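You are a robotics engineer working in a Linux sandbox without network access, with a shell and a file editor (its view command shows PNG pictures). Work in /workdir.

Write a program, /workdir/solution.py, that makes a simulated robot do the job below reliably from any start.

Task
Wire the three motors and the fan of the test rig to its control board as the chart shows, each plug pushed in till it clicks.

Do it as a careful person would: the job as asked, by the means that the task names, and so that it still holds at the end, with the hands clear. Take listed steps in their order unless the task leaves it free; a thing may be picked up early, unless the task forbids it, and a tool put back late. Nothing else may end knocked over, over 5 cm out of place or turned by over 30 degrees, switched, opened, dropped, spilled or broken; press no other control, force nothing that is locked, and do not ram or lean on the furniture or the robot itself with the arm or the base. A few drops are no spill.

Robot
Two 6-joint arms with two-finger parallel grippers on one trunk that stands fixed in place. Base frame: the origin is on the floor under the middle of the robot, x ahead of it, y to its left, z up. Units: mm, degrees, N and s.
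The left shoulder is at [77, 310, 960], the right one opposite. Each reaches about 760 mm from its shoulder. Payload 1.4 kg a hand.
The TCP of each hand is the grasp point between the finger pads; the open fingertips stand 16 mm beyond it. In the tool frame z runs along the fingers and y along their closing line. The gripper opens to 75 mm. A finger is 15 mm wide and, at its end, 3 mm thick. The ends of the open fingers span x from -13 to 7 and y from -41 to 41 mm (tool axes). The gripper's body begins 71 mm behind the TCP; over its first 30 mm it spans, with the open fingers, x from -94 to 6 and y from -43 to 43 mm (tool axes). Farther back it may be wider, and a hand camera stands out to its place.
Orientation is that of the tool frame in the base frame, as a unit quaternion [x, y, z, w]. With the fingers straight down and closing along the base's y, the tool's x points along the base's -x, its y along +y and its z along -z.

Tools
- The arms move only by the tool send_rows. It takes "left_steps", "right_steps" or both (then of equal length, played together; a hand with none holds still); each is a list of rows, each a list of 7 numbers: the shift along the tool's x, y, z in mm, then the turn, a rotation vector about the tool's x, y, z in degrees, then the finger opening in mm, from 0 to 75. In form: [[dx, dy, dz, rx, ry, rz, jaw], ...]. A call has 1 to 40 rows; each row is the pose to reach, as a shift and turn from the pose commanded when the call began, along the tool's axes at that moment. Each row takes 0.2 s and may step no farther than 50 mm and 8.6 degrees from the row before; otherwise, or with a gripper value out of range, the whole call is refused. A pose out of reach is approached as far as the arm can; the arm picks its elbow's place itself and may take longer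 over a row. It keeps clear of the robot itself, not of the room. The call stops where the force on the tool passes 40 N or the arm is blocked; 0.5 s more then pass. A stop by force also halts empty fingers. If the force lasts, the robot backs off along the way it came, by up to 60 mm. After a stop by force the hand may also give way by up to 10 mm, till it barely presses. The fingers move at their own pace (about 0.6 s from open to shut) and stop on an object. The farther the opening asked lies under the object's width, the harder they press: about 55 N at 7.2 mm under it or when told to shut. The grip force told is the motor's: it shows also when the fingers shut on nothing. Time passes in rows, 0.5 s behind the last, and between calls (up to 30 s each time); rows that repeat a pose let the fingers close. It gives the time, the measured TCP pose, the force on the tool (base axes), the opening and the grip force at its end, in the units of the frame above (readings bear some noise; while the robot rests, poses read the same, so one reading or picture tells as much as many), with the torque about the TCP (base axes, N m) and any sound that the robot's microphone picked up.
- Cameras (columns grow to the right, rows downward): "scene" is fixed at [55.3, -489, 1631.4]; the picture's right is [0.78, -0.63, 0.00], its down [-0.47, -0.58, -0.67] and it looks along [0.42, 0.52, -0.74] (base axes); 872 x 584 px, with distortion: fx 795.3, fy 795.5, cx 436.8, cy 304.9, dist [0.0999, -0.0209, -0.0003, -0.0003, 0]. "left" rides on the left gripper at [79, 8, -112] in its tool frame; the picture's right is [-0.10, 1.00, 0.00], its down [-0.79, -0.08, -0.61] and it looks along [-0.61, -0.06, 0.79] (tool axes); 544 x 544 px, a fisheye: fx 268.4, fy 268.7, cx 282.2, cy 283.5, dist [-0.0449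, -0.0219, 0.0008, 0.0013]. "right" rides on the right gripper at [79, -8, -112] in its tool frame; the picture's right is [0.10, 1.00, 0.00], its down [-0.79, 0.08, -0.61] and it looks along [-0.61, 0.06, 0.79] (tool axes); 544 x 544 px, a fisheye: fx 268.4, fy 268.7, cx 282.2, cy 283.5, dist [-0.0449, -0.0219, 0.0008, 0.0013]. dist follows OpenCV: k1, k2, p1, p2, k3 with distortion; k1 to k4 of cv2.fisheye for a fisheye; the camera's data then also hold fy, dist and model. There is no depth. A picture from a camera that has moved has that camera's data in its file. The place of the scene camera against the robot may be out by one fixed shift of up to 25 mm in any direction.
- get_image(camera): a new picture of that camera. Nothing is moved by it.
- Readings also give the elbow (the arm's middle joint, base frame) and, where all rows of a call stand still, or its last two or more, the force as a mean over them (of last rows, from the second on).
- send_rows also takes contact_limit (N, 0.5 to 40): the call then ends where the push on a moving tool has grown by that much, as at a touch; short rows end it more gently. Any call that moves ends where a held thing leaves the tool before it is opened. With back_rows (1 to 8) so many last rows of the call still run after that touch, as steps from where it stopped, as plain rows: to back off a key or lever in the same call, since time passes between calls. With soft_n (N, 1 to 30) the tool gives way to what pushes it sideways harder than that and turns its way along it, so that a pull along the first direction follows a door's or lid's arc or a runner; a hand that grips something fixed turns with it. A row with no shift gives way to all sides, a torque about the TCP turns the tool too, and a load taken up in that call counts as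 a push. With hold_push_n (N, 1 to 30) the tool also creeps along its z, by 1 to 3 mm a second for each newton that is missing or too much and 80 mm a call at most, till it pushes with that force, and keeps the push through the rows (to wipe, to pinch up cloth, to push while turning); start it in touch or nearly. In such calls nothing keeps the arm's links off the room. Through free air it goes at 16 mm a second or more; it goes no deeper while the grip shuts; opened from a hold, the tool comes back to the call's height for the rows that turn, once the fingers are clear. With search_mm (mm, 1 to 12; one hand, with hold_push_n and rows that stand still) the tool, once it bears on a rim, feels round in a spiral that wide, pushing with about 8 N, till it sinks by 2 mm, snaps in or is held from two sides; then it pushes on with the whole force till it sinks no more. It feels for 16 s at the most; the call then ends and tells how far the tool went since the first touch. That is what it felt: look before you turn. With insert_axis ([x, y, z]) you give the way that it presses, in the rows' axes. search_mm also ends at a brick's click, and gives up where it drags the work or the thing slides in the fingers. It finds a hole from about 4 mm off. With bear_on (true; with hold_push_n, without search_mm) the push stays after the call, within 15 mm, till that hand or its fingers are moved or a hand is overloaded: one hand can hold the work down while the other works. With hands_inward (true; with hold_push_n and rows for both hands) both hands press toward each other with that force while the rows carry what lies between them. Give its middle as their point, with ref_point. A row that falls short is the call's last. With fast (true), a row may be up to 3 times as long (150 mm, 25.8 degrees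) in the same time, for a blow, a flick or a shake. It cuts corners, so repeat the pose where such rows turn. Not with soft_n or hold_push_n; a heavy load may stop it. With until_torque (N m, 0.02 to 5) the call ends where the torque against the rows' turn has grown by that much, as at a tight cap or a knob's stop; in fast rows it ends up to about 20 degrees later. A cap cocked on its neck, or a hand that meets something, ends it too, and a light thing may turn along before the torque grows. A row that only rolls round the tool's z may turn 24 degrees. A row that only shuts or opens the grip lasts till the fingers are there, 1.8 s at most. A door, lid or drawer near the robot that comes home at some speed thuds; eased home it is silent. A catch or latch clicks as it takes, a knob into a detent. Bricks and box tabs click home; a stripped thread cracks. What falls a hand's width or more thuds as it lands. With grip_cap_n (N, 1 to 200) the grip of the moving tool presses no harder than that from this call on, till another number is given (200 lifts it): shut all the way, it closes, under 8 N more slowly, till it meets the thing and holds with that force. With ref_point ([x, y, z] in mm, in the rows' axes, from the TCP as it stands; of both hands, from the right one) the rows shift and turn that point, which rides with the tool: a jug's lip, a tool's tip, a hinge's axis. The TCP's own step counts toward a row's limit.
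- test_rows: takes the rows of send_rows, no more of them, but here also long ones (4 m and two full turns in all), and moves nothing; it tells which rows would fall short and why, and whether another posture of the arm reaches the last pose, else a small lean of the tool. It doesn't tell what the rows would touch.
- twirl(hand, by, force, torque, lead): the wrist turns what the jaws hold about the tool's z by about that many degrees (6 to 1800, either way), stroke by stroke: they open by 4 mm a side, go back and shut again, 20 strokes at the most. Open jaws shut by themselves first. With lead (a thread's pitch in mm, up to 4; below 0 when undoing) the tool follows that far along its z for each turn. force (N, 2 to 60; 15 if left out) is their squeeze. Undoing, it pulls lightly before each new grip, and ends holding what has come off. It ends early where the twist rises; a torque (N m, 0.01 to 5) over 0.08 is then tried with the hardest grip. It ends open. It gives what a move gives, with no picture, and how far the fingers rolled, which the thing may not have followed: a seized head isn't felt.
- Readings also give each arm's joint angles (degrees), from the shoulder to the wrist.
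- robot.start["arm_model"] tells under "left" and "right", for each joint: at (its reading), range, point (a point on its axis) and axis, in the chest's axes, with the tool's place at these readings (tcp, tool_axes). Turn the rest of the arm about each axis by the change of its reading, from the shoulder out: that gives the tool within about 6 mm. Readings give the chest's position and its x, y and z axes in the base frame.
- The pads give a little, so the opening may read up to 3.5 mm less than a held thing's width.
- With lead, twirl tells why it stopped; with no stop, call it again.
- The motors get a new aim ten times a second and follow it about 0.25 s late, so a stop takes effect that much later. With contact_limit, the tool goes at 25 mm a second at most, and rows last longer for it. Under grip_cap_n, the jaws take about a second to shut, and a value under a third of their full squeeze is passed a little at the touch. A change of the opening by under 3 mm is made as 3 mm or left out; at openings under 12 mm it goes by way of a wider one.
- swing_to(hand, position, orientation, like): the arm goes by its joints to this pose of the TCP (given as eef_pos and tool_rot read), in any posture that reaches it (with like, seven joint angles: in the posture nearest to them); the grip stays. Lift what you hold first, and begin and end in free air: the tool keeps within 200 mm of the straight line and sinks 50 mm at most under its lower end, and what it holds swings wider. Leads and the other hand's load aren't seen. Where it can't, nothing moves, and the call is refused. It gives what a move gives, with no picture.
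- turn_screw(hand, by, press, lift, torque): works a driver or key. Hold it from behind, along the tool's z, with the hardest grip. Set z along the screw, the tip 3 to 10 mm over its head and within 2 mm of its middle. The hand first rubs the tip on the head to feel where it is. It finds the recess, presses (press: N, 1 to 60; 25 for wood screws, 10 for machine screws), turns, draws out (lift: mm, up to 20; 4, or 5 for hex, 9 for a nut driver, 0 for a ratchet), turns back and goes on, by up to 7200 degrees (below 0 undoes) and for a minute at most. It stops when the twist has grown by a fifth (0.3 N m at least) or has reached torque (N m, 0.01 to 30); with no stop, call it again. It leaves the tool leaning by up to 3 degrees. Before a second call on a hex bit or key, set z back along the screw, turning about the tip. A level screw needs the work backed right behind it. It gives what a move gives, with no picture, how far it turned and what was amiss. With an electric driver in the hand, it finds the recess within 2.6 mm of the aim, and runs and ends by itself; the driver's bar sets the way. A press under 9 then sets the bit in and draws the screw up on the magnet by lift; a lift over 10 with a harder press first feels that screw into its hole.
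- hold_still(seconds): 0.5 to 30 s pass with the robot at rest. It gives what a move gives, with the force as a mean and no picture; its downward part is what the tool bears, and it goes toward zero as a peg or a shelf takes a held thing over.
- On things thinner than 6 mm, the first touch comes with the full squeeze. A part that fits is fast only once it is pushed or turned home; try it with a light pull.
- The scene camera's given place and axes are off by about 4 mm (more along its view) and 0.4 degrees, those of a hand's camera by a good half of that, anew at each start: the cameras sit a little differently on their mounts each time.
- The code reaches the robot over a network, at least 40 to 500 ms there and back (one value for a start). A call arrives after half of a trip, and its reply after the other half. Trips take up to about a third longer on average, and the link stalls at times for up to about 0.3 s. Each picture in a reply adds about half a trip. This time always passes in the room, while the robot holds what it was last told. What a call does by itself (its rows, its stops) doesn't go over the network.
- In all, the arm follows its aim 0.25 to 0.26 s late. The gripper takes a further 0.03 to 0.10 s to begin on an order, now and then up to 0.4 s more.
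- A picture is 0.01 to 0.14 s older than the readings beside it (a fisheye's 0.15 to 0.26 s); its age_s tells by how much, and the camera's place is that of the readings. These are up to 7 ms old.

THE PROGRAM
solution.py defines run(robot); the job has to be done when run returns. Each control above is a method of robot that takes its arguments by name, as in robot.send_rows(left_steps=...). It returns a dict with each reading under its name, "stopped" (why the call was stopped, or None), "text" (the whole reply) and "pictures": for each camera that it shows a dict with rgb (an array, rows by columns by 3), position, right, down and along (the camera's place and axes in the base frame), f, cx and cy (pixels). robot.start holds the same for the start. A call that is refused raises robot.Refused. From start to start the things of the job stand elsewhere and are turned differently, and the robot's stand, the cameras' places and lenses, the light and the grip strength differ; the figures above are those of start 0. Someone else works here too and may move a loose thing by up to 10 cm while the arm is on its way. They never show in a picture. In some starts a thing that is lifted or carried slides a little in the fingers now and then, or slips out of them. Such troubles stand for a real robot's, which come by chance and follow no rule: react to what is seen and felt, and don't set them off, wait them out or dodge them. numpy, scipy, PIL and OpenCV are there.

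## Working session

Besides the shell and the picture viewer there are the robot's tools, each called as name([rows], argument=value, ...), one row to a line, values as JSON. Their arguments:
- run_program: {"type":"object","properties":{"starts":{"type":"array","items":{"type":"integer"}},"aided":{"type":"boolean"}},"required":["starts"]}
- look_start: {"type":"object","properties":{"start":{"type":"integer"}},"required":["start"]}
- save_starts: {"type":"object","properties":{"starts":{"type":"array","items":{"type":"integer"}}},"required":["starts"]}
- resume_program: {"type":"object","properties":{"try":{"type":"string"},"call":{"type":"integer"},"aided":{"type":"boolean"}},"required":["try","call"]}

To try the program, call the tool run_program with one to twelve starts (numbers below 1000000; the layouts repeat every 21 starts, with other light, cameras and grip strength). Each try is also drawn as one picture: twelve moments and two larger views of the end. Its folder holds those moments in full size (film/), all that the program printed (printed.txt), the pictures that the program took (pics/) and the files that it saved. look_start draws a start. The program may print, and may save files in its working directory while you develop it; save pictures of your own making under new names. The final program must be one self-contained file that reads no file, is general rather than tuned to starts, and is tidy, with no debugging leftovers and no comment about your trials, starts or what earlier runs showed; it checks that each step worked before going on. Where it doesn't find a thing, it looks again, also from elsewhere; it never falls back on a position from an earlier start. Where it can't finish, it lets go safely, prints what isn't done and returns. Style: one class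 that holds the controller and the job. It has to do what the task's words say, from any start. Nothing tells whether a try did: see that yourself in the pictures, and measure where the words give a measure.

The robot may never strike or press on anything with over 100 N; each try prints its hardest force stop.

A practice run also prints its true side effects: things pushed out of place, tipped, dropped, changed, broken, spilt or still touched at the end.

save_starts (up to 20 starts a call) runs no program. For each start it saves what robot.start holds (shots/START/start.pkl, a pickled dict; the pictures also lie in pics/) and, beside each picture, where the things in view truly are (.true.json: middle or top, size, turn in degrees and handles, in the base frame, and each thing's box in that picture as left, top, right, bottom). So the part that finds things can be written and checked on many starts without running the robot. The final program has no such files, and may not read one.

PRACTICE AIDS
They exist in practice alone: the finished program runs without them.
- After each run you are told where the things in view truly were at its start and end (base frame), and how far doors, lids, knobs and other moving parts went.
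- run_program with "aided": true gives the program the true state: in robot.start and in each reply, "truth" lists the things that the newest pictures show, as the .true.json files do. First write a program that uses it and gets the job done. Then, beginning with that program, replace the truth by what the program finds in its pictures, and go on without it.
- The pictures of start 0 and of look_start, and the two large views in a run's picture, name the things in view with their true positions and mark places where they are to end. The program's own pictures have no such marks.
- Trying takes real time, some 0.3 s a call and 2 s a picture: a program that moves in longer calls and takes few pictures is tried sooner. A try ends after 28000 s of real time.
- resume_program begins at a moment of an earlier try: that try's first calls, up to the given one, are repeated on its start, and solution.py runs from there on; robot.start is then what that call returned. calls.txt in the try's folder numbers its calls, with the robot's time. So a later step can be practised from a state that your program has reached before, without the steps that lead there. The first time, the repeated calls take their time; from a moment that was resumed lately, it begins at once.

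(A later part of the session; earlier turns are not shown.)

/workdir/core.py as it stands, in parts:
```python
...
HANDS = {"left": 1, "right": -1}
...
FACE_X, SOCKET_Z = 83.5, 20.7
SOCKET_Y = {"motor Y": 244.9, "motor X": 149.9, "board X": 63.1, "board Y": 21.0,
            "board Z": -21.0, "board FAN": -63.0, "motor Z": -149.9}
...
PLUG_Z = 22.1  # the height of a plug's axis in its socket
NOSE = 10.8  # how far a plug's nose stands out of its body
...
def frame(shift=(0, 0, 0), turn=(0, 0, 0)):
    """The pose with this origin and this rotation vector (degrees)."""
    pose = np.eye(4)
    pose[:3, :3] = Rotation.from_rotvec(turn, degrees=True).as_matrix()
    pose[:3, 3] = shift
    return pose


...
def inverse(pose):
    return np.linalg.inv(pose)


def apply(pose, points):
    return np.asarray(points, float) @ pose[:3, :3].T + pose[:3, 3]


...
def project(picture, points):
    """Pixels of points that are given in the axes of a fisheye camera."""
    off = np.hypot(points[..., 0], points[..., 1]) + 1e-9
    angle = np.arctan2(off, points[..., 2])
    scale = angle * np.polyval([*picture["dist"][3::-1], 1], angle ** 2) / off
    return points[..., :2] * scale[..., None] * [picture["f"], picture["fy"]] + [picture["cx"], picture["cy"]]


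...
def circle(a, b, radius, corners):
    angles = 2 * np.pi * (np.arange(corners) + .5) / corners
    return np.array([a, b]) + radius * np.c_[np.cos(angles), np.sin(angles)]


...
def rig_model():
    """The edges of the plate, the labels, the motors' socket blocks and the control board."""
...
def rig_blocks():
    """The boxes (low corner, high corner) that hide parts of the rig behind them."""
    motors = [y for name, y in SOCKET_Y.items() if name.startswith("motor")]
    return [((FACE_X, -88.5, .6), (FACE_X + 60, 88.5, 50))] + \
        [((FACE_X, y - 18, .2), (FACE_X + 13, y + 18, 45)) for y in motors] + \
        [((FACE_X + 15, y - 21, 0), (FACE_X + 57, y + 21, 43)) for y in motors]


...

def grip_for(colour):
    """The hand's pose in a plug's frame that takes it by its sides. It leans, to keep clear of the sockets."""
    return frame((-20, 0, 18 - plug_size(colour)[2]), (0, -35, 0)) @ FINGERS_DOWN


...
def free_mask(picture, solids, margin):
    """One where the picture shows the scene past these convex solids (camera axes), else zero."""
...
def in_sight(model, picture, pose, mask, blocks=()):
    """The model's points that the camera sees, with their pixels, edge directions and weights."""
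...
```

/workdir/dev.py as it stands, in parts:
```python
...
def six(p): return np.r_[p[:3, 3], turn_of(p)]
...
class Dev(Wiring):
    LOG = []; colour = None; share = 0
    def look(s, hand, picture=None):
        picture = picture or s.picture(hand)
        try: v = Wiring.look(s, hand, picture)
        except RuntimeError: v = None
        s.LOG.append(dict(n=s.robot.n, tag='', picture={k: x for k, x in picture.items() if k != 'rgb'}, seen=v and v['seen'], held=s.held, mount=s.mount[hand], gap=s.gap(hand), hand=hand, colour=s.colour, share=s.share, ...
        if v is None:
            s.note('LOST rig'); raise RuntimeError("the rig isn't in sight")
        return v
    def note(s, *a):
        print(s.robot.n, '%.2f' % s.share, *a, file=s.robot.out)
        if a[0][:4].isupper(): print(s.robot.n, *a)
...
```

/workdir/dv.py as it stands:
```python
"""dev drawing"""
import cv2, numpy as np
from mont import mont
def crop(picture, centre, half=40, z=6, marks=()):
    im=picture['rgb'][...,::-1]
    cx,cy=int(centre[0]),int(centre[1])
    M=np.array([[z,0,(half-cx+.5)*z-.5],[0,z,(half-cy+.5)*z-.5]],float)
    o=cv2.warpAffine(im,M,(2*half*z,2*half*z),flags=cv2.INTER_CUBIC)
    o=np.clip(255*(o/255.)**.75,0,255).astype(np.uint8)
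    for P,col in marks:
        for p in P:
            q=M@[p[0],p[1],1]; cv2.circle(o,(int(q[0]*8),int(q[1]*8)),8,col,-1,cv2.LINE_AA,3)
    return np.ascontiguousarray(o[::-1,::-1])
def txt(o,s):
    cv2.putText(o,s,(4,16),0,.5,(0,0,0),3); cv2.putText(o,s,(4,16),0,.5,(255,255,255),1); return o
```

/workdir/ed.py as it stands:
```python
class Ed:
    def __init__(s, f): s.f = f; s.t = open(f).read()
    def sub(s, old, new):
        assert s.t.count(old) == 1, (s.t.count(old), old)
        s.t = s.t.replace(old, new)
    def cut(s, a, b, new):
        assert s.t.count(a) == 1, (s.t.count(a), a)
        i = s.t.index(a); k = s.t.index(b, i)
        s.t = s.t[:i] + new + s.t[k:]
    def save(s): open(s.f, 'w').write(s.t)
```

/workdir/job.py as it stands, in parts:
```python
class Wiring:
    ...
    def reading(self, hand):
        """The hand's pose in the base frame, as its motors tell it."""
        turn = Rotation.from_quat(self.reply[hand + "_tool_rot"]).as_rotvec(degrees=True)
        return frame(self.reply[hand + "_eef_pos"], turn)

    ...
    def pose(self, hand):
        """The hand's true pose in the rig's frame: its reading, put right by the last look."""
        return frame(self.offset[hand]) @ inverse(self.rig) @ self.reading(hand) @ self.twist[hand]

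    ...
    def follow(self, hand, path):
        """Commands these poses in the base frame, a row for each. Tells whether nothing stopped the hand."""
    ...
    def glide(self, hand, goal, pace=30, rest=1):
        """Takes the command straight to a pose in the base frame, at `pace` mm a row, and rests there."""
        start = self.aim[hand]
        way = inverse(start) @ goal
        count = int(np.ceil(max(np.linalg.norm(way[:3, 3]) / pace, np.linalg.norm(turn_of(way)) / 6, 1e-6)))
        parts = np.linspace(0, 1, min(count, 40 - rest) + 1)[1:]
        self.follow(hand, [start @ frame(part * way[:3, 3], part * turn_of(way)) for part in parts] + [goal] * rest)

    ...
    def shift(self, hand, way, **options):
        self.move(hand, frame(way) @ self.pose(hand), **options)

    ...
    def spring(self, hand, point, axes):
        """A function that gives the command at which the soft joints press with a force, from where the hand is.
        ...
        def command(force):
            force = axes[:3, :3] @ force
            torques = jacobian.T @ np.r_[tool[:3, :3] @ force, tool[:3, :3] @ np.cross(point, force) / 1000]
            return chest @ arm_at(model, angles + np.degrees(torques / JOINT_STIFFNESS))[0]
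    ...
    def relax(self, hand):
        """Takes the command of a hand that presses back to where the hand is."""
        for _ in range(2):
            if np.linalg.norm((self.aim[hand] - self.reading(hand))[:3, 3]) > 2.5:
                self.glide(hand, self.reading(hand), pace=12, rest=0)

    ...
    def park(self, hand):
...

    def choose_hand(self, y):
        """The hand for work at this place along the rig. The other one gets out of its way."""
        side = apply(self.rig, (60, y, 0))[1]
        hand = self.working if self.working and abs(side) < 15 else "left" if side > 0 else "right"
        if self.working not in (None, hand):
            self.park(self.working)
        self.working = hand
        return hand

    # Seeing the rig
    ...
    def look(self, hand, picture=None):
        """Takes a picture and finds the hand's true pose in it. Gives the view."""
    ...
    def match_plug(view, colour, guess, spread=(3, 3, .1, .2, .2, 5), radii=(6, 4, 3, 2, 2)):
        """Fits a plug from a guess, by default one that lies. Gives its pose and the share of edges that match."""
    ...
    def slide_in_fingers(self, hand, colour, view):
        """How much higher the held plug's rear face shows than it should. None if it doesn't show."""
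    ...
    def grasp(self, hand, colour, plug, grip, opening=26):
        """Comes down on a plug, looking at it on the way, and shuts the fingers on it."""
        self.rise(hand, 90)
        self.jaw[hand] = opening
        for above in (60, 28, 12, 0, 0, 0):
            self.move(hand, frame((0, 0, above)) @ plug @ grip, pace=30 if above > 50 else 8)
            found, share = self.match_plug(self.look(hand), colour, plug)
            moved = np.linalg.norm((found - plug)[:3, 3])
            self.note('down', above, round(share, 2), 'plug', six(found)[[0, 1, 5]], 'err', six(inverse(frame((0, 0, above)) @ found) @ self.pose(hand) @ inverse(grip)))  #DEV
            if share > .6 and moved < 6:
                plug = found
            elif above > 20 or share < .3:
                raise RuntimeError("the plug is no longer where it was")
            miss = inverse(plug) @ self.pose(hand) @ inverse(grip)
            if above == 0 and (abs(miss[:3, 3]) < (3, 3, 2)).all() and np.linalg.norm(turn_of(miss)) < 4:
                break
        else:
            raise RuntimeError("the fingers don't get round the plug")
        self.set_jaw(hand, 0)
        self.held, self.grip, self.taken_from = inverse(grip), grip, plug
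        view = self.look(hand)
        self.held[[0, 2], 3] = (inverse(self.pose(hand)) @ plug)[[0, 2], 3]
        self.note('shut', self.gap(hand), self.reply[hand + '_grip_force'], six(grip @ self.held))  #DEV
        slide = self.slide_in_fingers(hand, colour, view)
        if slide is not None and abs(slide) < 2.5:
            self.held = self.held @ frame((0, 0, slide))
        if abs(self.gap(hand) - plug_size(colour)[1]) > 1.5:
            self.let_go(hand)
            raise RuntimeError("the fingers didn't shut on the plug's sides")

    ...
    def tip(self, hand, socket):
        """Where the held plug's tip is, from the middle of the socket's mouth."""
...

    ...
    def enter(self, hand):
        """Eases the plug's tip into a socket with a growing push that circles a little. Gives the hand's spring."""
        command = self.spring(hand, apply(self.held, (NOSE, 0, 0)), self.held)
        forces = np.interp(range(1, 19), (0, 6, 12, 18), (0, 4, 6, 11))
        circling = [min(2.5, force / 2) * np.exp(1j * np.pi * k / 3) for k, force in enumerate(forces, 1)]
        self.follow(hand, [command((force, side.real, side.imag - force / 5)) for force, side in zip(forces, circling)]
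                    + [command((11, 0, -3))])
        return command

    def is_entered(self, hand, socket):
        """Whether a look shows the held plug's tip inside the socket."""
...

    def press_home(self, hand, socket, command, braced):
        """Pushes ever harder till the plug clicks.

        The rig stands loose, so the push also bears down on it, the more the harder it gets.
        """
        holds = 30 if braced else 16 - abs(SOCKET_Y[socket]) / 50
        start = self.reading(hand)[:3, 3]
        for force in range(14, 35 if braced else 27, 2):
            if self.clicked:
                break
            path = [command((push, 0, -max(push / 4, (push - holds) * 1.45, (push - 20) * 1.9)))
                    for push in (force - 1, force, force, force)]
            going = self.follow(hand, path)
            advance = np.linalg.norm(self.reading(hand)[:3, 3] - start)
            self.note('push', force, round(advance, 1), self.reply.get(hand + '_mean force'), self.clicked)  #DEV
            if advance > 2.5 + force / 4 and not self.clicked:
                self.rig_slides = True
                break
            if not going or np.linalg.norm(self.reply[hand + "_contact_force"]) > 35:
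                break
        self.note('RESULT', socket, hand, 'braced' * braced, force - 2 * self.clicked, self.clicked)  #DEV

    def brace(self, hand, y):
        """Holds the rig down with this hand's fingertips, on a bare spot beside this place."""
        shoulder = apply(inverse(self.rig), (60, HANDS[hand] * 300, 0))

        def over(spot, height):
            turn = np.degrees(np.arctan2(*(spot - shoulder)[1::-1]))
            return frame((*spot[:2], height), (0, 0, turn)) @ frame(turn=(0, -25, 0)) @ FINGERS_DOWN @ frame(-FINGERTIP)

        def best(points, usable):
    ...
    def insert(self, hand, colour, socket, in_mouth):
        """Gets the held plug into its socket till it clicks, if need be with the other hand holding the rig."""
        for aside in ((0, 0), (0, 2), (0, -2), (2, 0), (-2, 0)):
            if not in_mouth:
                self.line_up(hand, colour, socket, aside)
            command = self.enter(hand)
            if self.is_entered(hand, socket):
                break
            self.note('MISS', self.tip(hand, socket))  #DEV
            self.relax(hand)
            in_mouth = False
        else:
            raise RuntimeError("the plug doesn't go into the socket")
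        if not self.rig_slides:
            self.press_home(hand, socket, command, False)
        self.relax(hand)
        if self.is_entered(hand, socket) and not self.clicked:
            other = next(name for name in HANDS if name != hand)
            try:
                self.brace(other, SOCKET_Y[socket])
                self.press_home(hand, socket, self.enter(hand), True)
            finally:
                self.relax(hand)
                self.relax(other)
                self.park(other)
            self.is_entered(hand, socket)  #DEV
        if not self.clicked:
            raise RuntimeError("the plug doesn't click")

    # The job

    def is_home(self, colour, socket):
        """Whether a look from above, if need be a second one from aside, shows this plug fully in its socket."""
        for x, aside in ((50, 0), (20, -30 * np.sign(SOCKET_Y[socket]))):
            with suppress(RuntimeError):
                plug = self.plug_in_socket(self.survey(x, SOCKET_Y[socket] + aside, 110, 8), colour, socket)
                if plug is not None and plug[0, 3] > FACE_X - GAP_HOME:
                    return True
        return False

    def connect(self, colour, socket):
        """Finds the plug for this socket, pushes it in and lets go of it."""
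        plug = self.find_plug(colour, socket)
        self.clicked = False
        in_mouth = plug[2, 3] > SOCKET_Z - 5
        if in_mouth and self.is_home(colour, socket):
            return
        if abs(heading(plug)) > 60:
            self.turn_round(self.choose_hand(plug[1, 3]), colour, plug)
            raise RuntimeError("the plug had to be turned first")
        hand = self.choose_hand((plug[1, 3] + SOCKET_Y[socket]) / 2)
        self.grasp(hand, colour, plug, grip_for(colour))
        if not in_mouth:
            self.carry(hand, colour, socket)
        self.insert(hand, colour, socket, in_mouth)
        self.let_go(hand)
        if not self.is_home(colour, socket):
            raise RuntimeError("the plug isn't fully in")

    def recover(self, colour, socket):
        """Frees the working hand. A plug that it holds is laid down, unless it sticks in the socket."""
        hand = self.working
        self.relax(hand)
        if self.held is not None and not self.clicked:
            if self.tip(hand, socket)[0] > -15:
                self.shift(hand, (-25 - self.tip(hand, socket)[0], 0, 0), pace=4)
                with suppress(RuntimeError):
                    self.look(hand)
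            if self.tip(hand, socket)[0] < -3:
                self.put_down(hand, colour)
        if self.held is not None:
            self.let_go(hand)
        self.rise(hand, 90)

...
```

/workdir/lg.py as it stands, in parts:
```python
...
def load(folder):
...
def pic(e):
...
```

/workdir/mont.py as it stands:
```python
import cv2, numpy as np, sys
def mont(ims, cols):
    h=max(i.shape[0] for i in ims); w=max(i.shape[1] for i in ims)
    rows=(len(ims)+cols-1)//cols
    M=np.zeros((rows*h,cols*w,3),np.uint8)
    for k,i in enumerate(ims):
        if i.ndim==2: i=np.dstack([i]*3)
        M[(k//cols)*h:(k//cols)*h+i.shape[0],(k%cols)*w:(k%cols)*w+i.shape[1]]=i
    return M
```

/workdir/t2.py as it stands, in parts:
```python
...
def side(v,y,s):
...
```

```bash
cd /workdir; awk '$1>=240 && $1<=375' runs/022_start13/trace.txt | cut -c1-150; echo; awk '$1>=258 && $1<=268' runs/022_start8/trace.txt | cut -c1-150; for s in 8 10 11 12 14; do grep -A14 "blob yellow" runs/022_start$s/trace.txt >/dev/null; grep " tip " runs/022_start$s/trace.txt | tail -2; done
cat > v1.py <<'EOF'
from lg import *
import sys
looks, replies = load(sys.argv[1]); ims = []
S = sys.argv[2]
for n in map(int, sys.argv[3:]):
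    n = min(k for k in looks if k >= n)
    e = looks[n]; p = pic(e)
    seen = e['seen'] if e['seen'] is not None else inverse(e['guess'] @ e['mount'])
    c = project(p, apply(seen, (68, SOCKET_Y[S], 22)))
    ims.append(txt(crop(p, c, 50, 4), '%d' % n))
cv2.imwrite('view/a.png', mont(ims, 3))
EOF
python v1.py 022_start13 "board FAN" 260 263 273 283 298 300 306 318 350
```

```text
241 0.75 down 60 0.78 plug [  21.3 -199.4    0.1] err [-1.7 -1.4 -2.7 -0.3  0.2  1. ]
243 0.74 down 28 0.87 plug [  21.2 -199.7   -1.1] err [ 2.9  1.   2.8  0.2 -0.6  1.3]
245 0.74 down 12 0.92 plug [  21.  -199.7    0.5] err [-0.8 -1.4 -0.8 -0.3  0.3 -1.3]
247 0.75 down 0 0.88 plug [  20.6 -199.9    0.4] err [ 1.7  1.   1.2  0.2 -0.4 -0.6]
249 0.72 shut 12.2 53.0 [-0.9  0.  -1.   0.   0.   0. ]
249 0.72 held 12.2 0.2 -0.2 0.76
252 0.79 held 12.2 0.1 -0.1 0.81
254 0.72 held 12.2 0.0 -0.1 0.66
254 0.72 near 26 [-1.   0.7 -0.1] [-0.3  0.2  0.3] [0.1, -1.2, 0.5]
256 0.72 held 12.2 0.0 -0.0 0.66
256 0.72 near 16 [-0.6 -0.7 -0.5] [ 0.1  0.1 -0.4] [-0.7, -0.2, -0.1]
258 0.76 held 12.2 -0.0 -0.0 0.71
258 0.76 near 8 [-0.1  1.5 -0.6] [ 0.3  0.  -0.4] [-0.5, 0.1, -0.2]
260 0.81 near 3 [ 0.2 -0.3 -0.2] [ 0.2 -0.2 -0.5] [-0.6, -0.4, 0.1]
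263 0.81 tip [ 1.9 -0.  -0.4] [ 0.3 -0.6 -0.4] [-10.3, 0.7, 2.8] False
264 0.81 push 14 1.3 [-13.53, -0.59, 2.38] False
265 0.81 push 16 2.2 [-15.39, -1.55, 2.31] False
266 0.81 push 18 3.1 [-15.5, 0.38, 2.49] False
267 0.81 push 20 3.9 [-19.01, -1.14, 4.77] False
268 0.81 push 22 4.3 [-19.72, -0.36, 6.98] False
269 0.81 push 24 5.3 [-21.97, -1.04, 9.88] False
270 0.81 push 26 6.0 [-23.28, -0.85, 12.55] False
270 0.81 RESULT board FAN right  26 False
273 0.81 tip [ 3.9 -0.  -2.2] [ 0.5 -0.2 -0.5] [-1.3, 0.0, 1.1] False
277 0.76 brace [-50  88   0] [-49.6  87.9  20.6  -0.4   0.1   0.1]
279 0.76 braced [3.1, 0.5, 15.7]
281 0.76 push 14 1.2 [-13.37, -0.7, 2.7] False
282 0.76 push 16 2.1 [-15.0, -0.68, 3.14] False
283 0.76 push 18 2.7 [-17.2, -0.87, 3.3] False
284 0.76 push 20 3.3 [-18.56, -0.35, 4.18] False
285 0.76 push 22 4.0 [-19.25, 0.19, 4.46] False
286 0.76 push 24 4.8 [-23.39, -1.12, 6.42] False
287 0.76 push 26 5.1 [-22.7, -0.27, 8.08] False
288 0.76 push 28 6.1 [-25.64, -1.35, 13.02] False
289 0.76 push 30 7.0 [-25.76, 0.05, 15.27] False
290 0.76 push 32 8.7 [-27.07, -0.34, 18.08] False
291 0.76 push 34 11.7 [-26.92, 0.18, 20.37] False
291 0.76 RESULT board FAN right braced 34 False
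298 0.79 tip [ 7.7  0.1 -6.4] [ 1.2 -0.4 -0.5] [-1.0, -0.5, 3.0] False
298 0.79 trouble board FAN the plug doesn't click
309 0.91 socket board FAN -7.7 0.96
311 0.91 socket board FAN -6.8 0.96
313 0.94 socket board FAN -7.0 1.0
315 0.89 down 60 0.69 plug [ 76.4 -60.9   1.9] err [ 0.7 -0.7 -2.4 -0.7  0.9 -2.7]
317 0.88 down 28 0.67 plug [ 75.6 -61.3   1.2] err [ 2.1 -0.6  6.7 -0.3 -0.6 -0.1]
319 0.83 down 12 0.45 plug [ 74.7 -61.4   0.2] err [ 0.4  0.  -1.3 -0.  -0.8  1.1]
321 0.85 down 0 0.54 plug [ 72.4 -61.8  -0.3] err [ 2.3 -0.4  0.2  0.2 -0.1  1.5]
323 0.86 shut 12.2 52.8 [ 0.7  0.  -0.3  0.   0.   0. ]
323 0.86 held 12.2 0.2 -2.5 0.8
325 0.87 tip [ 3.   0.4 -2.5] [ 0.2 -0.3  1. ] [-11.5, 0.9, 4.5] False
328 0.86 tip [ 3.   0.3 -2.6] [ 0.2 -0.2  1.2] [0.5, 0.5, 1.4] False
332 0.77 brace [ -59 -214    0] [ -55.4 -215.    18.9    0.7   -0.2    0.2]
334 0.77 braced [5.2, 1.3, 19.9]
336 0.77 push 14 1.0 [-12.94, -1.19, 3.14] False
337 0.77 push 16 1.7 [-15.39, -1.75, 2.38] False
338 0.77 push 18 2.4 [-16.47, -1.26, 3.74] False
339 0.77 push 20 2.8 [-19.61, -1.39, 3.46] False
340 0.77 push 22 3.5 [-20.48, -2.05, 3.17] False
341 0.77 push 24 3.8 [-22.26, -1.58, 4.34] False
342 0.77 push 26 4.2 [-23.57, -1.65, 7.82] False
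343 0.77 push 28 5.6 [-22.75, -2.31, 10.21] False
344 0.77 push 30 8.3 [-25.13, -2.51, 13.84] False
345 0.77 push 32 9.3 [-26.09, -2.1, 17.17] False
346 0.77 push 34 10.2 [-27.07, -2.73, 20.21] False
346 0.77 RESULT board FAN left braced 34 False
353 0.87 tip [ 4.5  0.1 -7.3] [-0.1 -0.3  1.5] [-0.8, 0.2, 4.1] False
353 0.87 trouble board FAN the plug doesn't click
361 0.92 socket board FAN -9.9 0.99
363 0.91 socket board FAN -8.1 0.95
365 0.93 socket board FAN -8.9 0.99
367 0.89 down 60 0.56 plug [ 75.2 -64.8  -1. ] err [-0.5  2.1 -1.4 -0.7  0.7  0.5]
367 0.89 trouble board FAN the plug is no longer where it was
369 0.92 socket board FAN -9.3 0.97
371 0.91 socket board FAN -8.3 0.93
373 0.93 socket board FAN -9.2 0.96
375 0.89 down 60 0.53 plug [ 75.2 -64.8  -1.2] err [-1.4  3.4 -2.5 -0.6  0.6  0.9]
375 0.89 trouble board FAN the plug is no longer where it was

260 0.81 tip [ 7.9 -0.1 -0.8] [ 1.5 -2.3  0.1] [-1.3, 0.2, 2.6] True
264 0.45 LOST rig
268 0.93 socket board FAN -2.5 1.0
253 0.82 tip [ 2.6 -0.1 -0.8] [ 0.7 -1.  -0.4] [-10.3, 0.1, 0.7] False
260 0.81 tip [ 7.9 -0.1 -0.8] [ 1.5 -2.3  0.1] [-1.3, 0.2, 2.6] True
257 0.82 tip [ 3.4 -0.1 -0.8] [-0.2 -1.2 -0.2] [-6.4, 1.0, -1.9] False
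263 0.82 tip [ 7.6 -0.1 -0.7] [-0.3 -2.2 -0.3] [-1.6, 0.4, 1.4] True
253 0.83 tip [ 4.4 -0.1  0.8] [-0.3 -1.2 -0.1] [-7.7, 0.2, 2.7] False
257 0.85 tip [8.8 0.  0.5] [-0.3 -1.5 -0.4] [-2.7, -1.6, 1.0] True
258 0.82 tip [ 2.7 -0.1 -0.7] [ 0.8 -1.4 -0.2] [-10.9, -0.8, 0.8] False
267 0.83 tip [ 8.6 -0.1 -0.7] [ 1.3 -2.1 -0.4] [0.1, -0.2, 0.4] True
252 0.82 tip [ 2.5  0.3 -0.4] [ 0.  -0.4 -0.4] [-10.9, -1.0, 1.5] False
256 0.79 tip [ 7.1  0.4 -0.4] [ 0.3 -0.4  0.1] [-0.9, -0.8, 0.0] True
```

View /workdir/view/a.png

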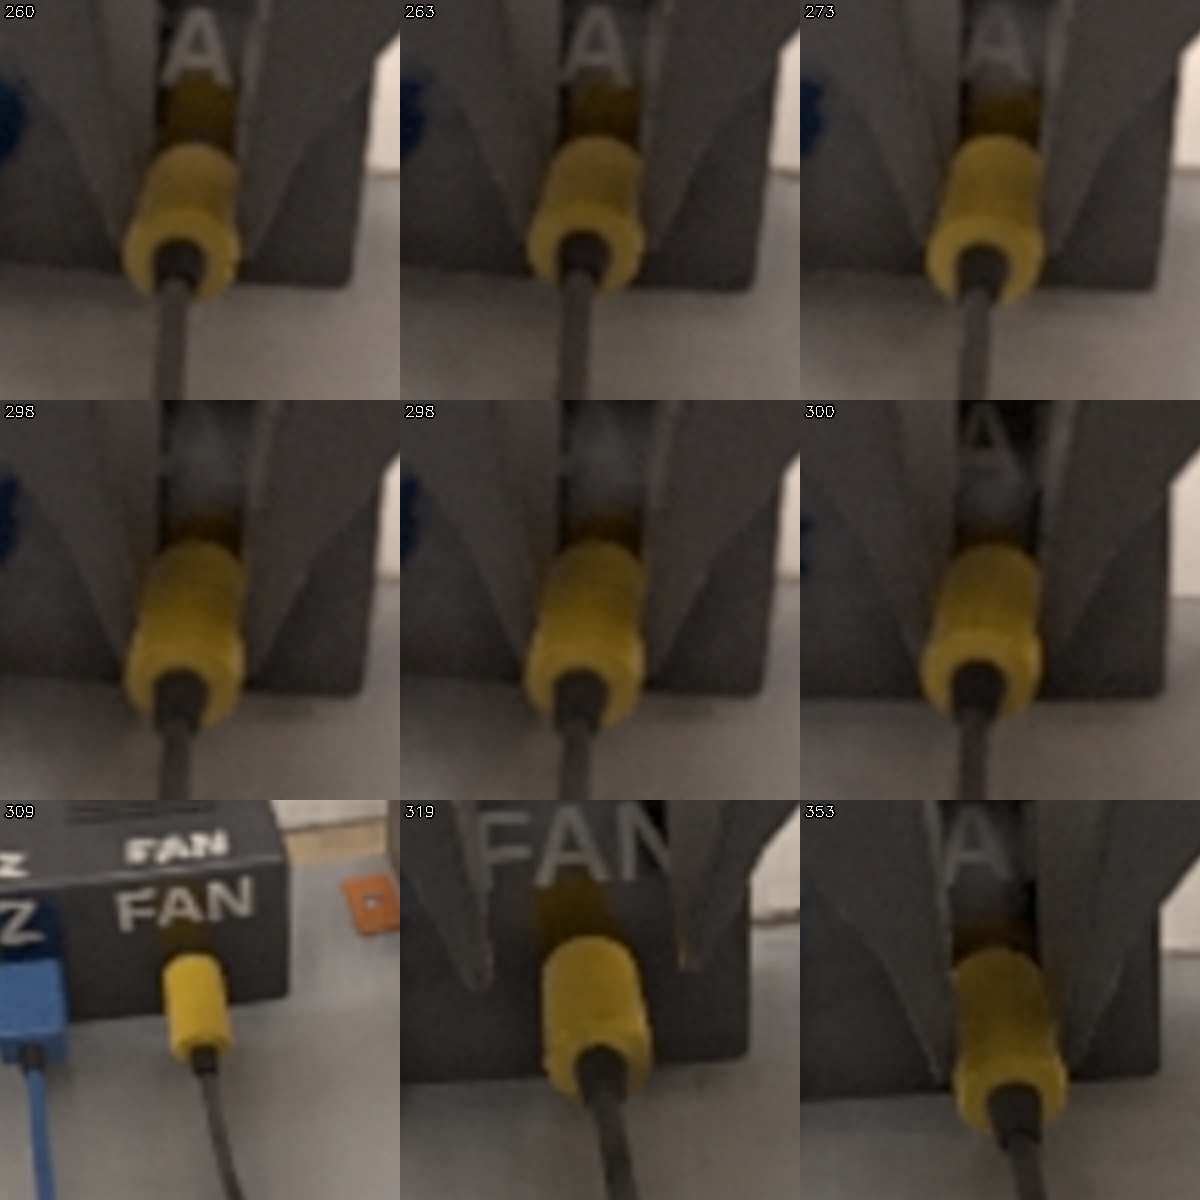

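```bash
cd /workdir && cat > e1.py <<'EOF'
RESUME = ('022_start13', 260, 13)
def EXPERIMENT(w, L):
    H, S = 'right', 'board FAN'
    w.shift(H, - w.tip(H, S), pace=1.5, rest=0)
    c = w.spring(H, apply(w.held, (NOSE, 0, 0)), w.held)
    forces = np.interp(range(1, 19), (0, 6, 12, 18), (0, 4, 6, 10))
    circling = [min(2.5, force / 2) * np.exp(1j * np.pi * k / 3) for k, force in enumerate(forces, 1)]
    w.follow(H, [c((force, side.real, side.imag - force / 8)) for force, side in zip(forces, circling)] + [c((10, 0, -1.25))])
    for f in range(10, 24, 2):
        if f > 10:
            ok = w.follow(H, [c((f, 0, -f / 8 + AMP * k)) for k in (0, .7, 1, .7, 0, -.7, -1, -.7, 0, 0, 0)])
        r = w.reply; v = w.look(H); sl = w.slide_in_fingers(H, 'yellow', v)
        print(f, w.tip(H, S), six(w.pose(H) @ w.held)[3:], sl and round(sl, 1), r.get('right_mean force'), r['right_eef_pos'], w.clicked)
        if w.clicked or w.reply['stopped']: break
    w.relax(H)
AMP = 4
EOF
cat core.py job.py dev.py res.py e1.py > solution.py
```

```text
(no output)
```

resume_program(try="022_start13", call=260)

```text
start 13: the program ran to its end; ended at 354 s after 17 calls; force stops 0; side effects: fan lead plug is still touched; picture: runs/023_start13/film.png
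truly, at the start (base frame, mm): green lead middle [331.0, 338.0, 757.0]; green plug middle [427.0, 388.0, 760.0], turned -90.0 degrees; green plug middle [428.0, 288.0, 760.0], turned -90.0 degrees; red lead middle [332.0, 182.0, 757.0]; red plug middle [428.0, 233.0, 760.0], turned -90.0 degrees; red plug middle [429.0, 133.0, 760.0], turned -90.0 degrees; blue lead middle [334.0, 28.0, 757.0]; blue plug middle [430.0, 78.0, 760.0], turned -90.0 degrees; blue plug middle [431.0, -22.0, 760.0], turned -90.0 degrees; fan lead middle [374.0, -157.0, 756.0]; yellow plug middle [431.0, -97.0, 761.0], turned -90.0 degrees; test rig middle [417.0, 103.0, 782.0], turned -90.0 degrees; wiring chart middle [690.0, 80.0, 873.0], turned -91.0 degrees
truly, at the end (base frame, mm): green lead middle [408.0, 236.0, 769.0]; green plug middle [487.0, 348.0, 776.0], turned -87.0 degrees; green plug middle [489.0, 126.0, 776.0], turned -92.0 degrees; red lead middle [392.0, 210.0, 764.0]; red plug middle [488.0, 254.0, 776.0], turned -90.0 degrees; red plug middle [489.0, 167.0, 776.0], turned -89.0 degrees; blue lead middle [396.0, 18.0, 764.0]; blue plug middle [490.0, 83.0, 776.0], turned -88.0 degrees; blue plug middle [491.0, -46.0, 776.0], turned -90.0 degrees; fan lead middle [405.0, -69.0, 760.0]; yellow plug middle [490.0, 41.0, 775.0], turned -91.0 degrees; test rig middle [417.0, 103.0, 782.0], turned -90.0 degrees; wiring chart middle [690.0, 80.0, 873.0], turned -91.0 degrees
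10 [ 1.7 -0.  -0.4] [ 0.2 -0.7 -0.4] -0.1 None [474.5, 44.1, 795.2] False
12 [ 2.4 -0.  -0.5] [ 0.  -0.6 -0.5] -0.1 [-11.66, -0.77, 1.76] [475.7, 44.0, 795.5] False
14 [ 2.7 -0.  -0.5] [ 0.2 -0.6 -0.5] -0.2 [-12.73, -0.12, 1.64] [476.8, 43.3, 795.6] False
16 [ 3.2 -0.  -0.8] [ 0.4 -0.8 -0.6] -0.3 [-14.93, -1.16, 0.93] [477.7, 43.1, 795.4] False
18 [ 3.6  0.  -0.9] [ 0.3 -0.9 -0.6] -0.4 [-15.64, -0.42, 0.45] [478.7, 42.6, 795.7] False
20 [ 4.9 -0.  -1. ] [ 0.4 -1.1 -0.7] -0.5 [-15.47, -0.18, 0.74] [480.6, 42.2, 795.6] False
22 [ 7.5  0.  -0.8] [ 0.7 -1.5 -0.9] -0.3 [-17.98, -1.02, 0.01] [483.2, 41.9, 796.0] True
```

```bash
cd /workdir && sed -i 's/^AMP = 4/AMP = 0/' e1.py && cat core.py job.py dev.py res.py e1.py > solution.py
```

```text
(no output)
```

resume_program(try="022_start13", call=260)

```text
start 13: the program ran to its end; ended at 354 s after 17 calls; force stops 0; side effects: fan lead plug is still touched; picture: runs/024_start13/film.png
truly, at the start (base frame, mm): green lead middle [331.0, 338.0, 757.0]; green plug middle [427.0, 388.0, 760.0], turned -90.0 degrees; green plug middle [428.0, 288.0, 760.0], turned -90.0 degrees; red lead middle [332.0, 182.0, 757.0]; red plug middle [428.0, 233.0, 760.0], turned -90.0 degrees; red plug middle [429.0, 133.0, 760.0], turned -90.0 degrees; blue lead middle [334.0, 28.0, 757.0]; blue plug middle [430.0, 78.0, 760.0], turned -90.0 degrees; blue plug middle [431.0, -22.0, 760.0], turned -90.0 degrees; fan lead middle [374.0, -157.0, 756.0]; yellow plug middle [431.0, -97.0, 761.0], turned -90.0 degrees; test rig middle [417.0, 103.0, 782.0], turned -90.0 degrees; wiring chart middle [690.0, 80.0, 873.0], turned -91.0 degrees
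truly, at the end (base frame, mm): green lead middle [408.0, 236.0, 769.0]; green plug middle [487.0, 348.0, 776.0], turned -87.0 degrees; green plug middle [489.0, 126.0, 776.0], turned -92.0 degrees; red lead middle [392.0, 210.0, 764.0]; red plug middle [488.0, 254.0, 776.0], turned -90.0 degrees; red plug middle [489.0, 167.0, 776.0], turned -89.0 degrees; blue lead middle [396.0, 18.0, 764.0]; blue plug middle [490.0, 83.0, 776.0], turned -88.0 degrees; blue plug middle [491.0, -46.0, 776.0], turned -90.0 degrees; fan lead middle [403.0, -69.0, 760.0]; yellow plug middle [487.0, 41.0, 776.0], turned -90.0 degrees; test rig middle [417.0, 103.0, 782.0], turned -90.0 degrees; wiring chart middle [690.0, 80.0, 873.0], turned -91.0 degrees
10 [ 1.7 -0.  -0.4] [ 0.2 -0.7 -0.4] -0.1 None [474.3, 44.3, 795.2] False
12 [ 2.1 -0.1 -0.4] [ 0.2 -0.7 -0.5] -0.1 [-10.48, -0.04, 1.16] [475.4, 43.7, 795.3] False
14 [ 2.5  0.  -0.5] [ 0.2 -0.8 -0.5] -0.1 [-12.17, -0.77, 1.29] [476.4, 43.5, 795.6] False
16 [ 2.9 -0.  -0.5] [ 0.2 -0.8 -0.5] -0.2 [-14.01, 0.13, 1.0] [477.6, 42.9, 795.7] False
18 [ 3.3 -0.  -0.6] [ 0.3 -0.9 -0.5] -0.2 [-15.75, -0.97, 1.2] [478.3, 42.5, 795.9] False
20 [ 3.8  0.  -0.6] [ 0.4 -1.2 -0.6] -0.1 [-17.12, -0.42, 1.32] [479.4, 42.1, 796.0] False
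22 [ 3.9  0.  -0.6] [ 0.5 -1.3 -0.8] -0.2 [-18.39, -0.53, 0.07] [480.1, 41.6, 796.1] False
```

```bash
cd /workdir && python - <<'EOF'
from ed import Ed
j = Ed('job.py')
j.cut("            found, share = self.match_plug(self.look(hand), colour, plug)", "            miss = inverse(plug)", '''            view = self.look(hand)
            if lies(plug):
                found, share = self.match_plug(view, colour, plug)
                self.note('down', above, round(share, 2), 'plug', six(found)[[0, 1, 5]], 'err', six(inverse(frame((0, 0, above)) @ found) @ self.pose(hand) @ inverse(grip)))  #DEV
                if share > .6 and np.linalg.norm((found - plug)[:3, 3]) < 6:
                    plug = found
                elif above > 20 or share < .3:
                    raise RuntimeError("the plug is no longer where it was")
''')
j.sub("in_mouth = plug[2, 3] > SOCKET_Z - 5", "in_mouth = not lies(plug)")
j.sub("side.imag - force / 5))", "side.imag - force / 8))")
j.sub("(0, 4, 6, 11))", "(0, 4, 6, 10))")
j.sub("[command((11, 0, -3))]", "[command((10, 0, -1.25))]")
j.cut("    def press_home(", "    def brace(", '''    def press_home(self, hand, command, most, rig_holds):
        """Pushes ever harder, up to `most`, till the plug clicks. The push rocks up and down, lest the plug wedge.

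        It bears down as far as that is needed to keep the loose rig from sliding and to spare the wrist.
        """
        start = self.reading(hand)[:3, 3]
        for force in range(12, most + 1, 2):
            if self.clicked:
                break
            down = max(force / 8, (force - rig_holds) * 1.45, (force - 20) * 1.9)
            rocking = 4 * np.sin(np.pi / 4 * np.r_[0:9, 8, 8])
            going = self.follow(hand, [command((force, 0, up - down)) for up in rocking])
            advance = np.linalg.norm(self.reading(hand)[:3, 3] - start)
            self.note('push', force, round(advance, 1), self.reply.get(hand + '_mean force'), self.clicked)  #DEV
            self.rig_slides |= advance > 2.5 + force / 4 and not self.clicked and rig_holds < 25
            if not going or self.rig_slides and rig_holds < 25 or np.linalg.norm(self.reply[hand + "_contact_force"]) > 33:
                break
        self.note('result', hand, most, force - 2 * self.clicked, self.clicked)  #DEV
        self.forces.append('%d%s' % (force - 2 * self.clicked, 'b' * (most > 30) + '!' * (not self.clicked)))  #DEV
        self.relax(hand)

    def pull_out(self, hand, most):
        """Draws the held plug back from a socket, with at most so many ever harder pulls."""
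        start = self.pose(hand)[0, 3]
        for _ in range(most):
            if self.pose(hand)[0, 3] > start - 15:
                self.glide(hand, self.rig @ frame((-22, 0, -3)) @ inverse(self.rig) @ self.aim[hand], pace=4)
        self.relax(hand)

''')
j.cut("        if not self.rig_slides:\n", "        if not self.clicked:\n            raise", '''        if not self.rig_slides:
            round_plug = colour == "yellow"  # it tilts in the fingers if it is borne down on
            self.press_home(hand, command, *((22, 22) if round_plug else (26, 16 - abs(SOCKET_Y[socket]) / 50)))
        self.relax(hand)
        if self.is_entered(hand, socket) and not self.clicked:
            other = next(name for name in HANDS if name != hand)
            try:
                self.brace(other, SOCKET_Y[socket])
                self.press_home(hand, self.enter(hand), 32, 32)
                if not self.clicked:
                    self.pull_out(hand, 4)
            finally:
                self.relax(hand)
                self.relax(other)
                self.park(other)
            self.is_entered(hand, socket)  #DEV
''')
j.sub("                self.shift(hand, (-25 - self.tip(hand, socket)[0], 0, 0), pace=4)\n", "                self.pull_out(hand, 1)\n")
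j.sub("        self.park(self.working)\n\n\ndef run", "        print(*self.forces)  #DEV\n        self.park(self.working)\n\n\ndef run")
j.save()
c = Ed('core.py')
c.sub("def grip_for(colour):", '''def lies(plug):
    """Whether a plug in this pose lies loose, rather than sticking in a socket."""
    return plug[2, 3] < PLUG_Z - 6


def grip_for(colour):''')
c.save()
d = Ed('dev.py'); d.sub("LOG = [];", "LOG = []; forces = [];"); d.save()
EOF
cat core.py job.py dev.py > solution.py && python -c "import solution"
python - <<'EOF'
from lg import *
looks, replies = load('022_start8')
ims = []
for n in (264, 266):
    n = min(k for k in looks if k >= n)
    e = looks[n]; p = pic(e); im = p['rgb'][..., ::-1].copy()
    seen = inverse(e['guess'] @ e['mount'])
    part = in_sight(rig_model(), p, seen, free_mask(p, [], 2), rig_blocks())
    for q in part['pixel'][::2]: cv2.circle(im, (int(q[0]), int(q[1])), 1, (0, 255, 255), -1)
    ims.append(txt(np.ascontiguousarray(im[::-1, ::-1]), '%d %.2f' % (n, e['share']))); print(six(e['guess']))
cv2.imwrite('view/a.png', mont(ims, 2))
for n,k,kw,r in replies:
    if 258<=n<=268 and k=='send_rows': print(n, r['right_eef_pos'], r['right_contact_force'], r['right_joint angles'], r['stopped'])
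EOF
```

```text
[ 49.8 -61.8 112.6  -0.5 166.4   0.5]
[ 13.3 -36.9 109.2   1.  171.4  -0.4]
258 [520.1, 4.5, 803.9] [-1.3, 0.8, 0.9] [37.4, 47.7, 0.0, 85.1, 10.0, 111.2, 33.8] None
259 [519.0, 5.7, 803.3] [-1.3, 0.2, 2.6] [37.5, 47.6, 0.0, 85.5, 9.5, 111.1, 33.7] None
261 [518.8, 4.0, 801.4] [1.3, 0.1, 0.6] [37.3, 47.5, 0.0, 86.1, 8.9, 110.9, 33.6] None
262 [512.2, 1.1, 846.9] [-1.3, -1.5, 0.0] [37.6, 41.8, 0.0, 84.8, 16.5, 111.1, 33.7] None
263 [508.5, 7.3, 885.2] [0.9, -0.2, -0.3] [34.2, 68.2, 0.0, 19.7, 75.3, 98.0, 36.1] None
265 [507.7, 6.6, 888.3] [-0.3, -0.5, -0.1] [34.1, 68.5, 0.0, 18.2, 76.5, 98.0, 36.2] None
266 [297.8, -279.7, 957.9] [0.2, -1.0, 0.4] [4.6, -6.6, 0.0, 114.9, 62.0, 90.8, 4.8] None
267 [297.9, -279.7, 957.9] [0.2, -0.2, -1.2] [4.6, -6.6, 0.0, 114.9, 62.0, 90.8, 4.8] None
```

View /workdir/view/a.png

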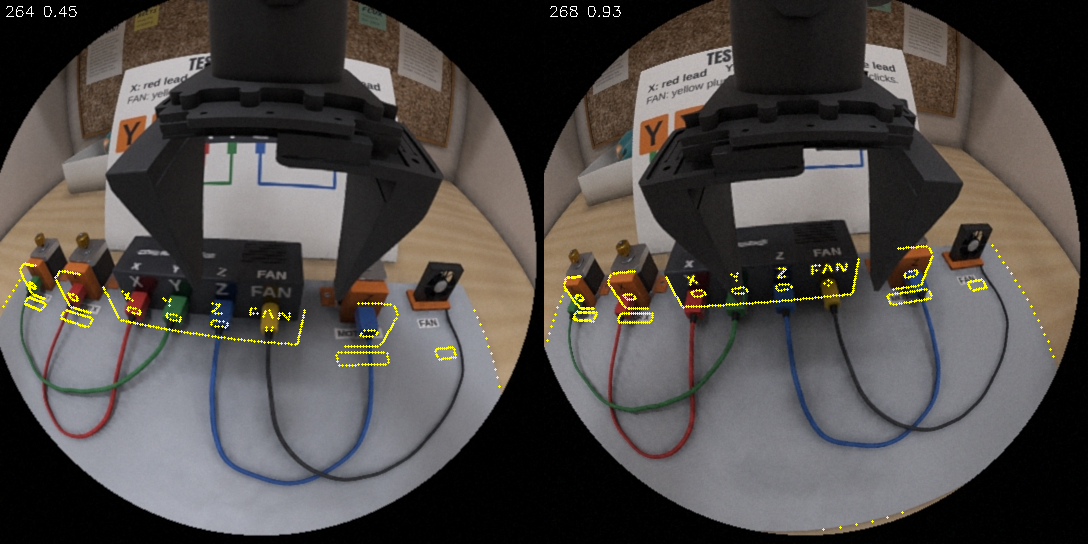

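```bash
cd /workdir && python - <<'EOF'
from ed import Ed
j = Ed('job.py')
j.sub("((50, 0), (20, -30 * np.sign(SOCKET_Y[socket])))", "((35, 0), (10, -30 * np.sign(SOCKET_Y[socket])))")
j.sub("aside, 110, 8)", "aside, 110, 15)")
j.save()
EOF
cat core.py job.py dev.py > solution.py && python -c "import solution"
```

```text
(no output)
```

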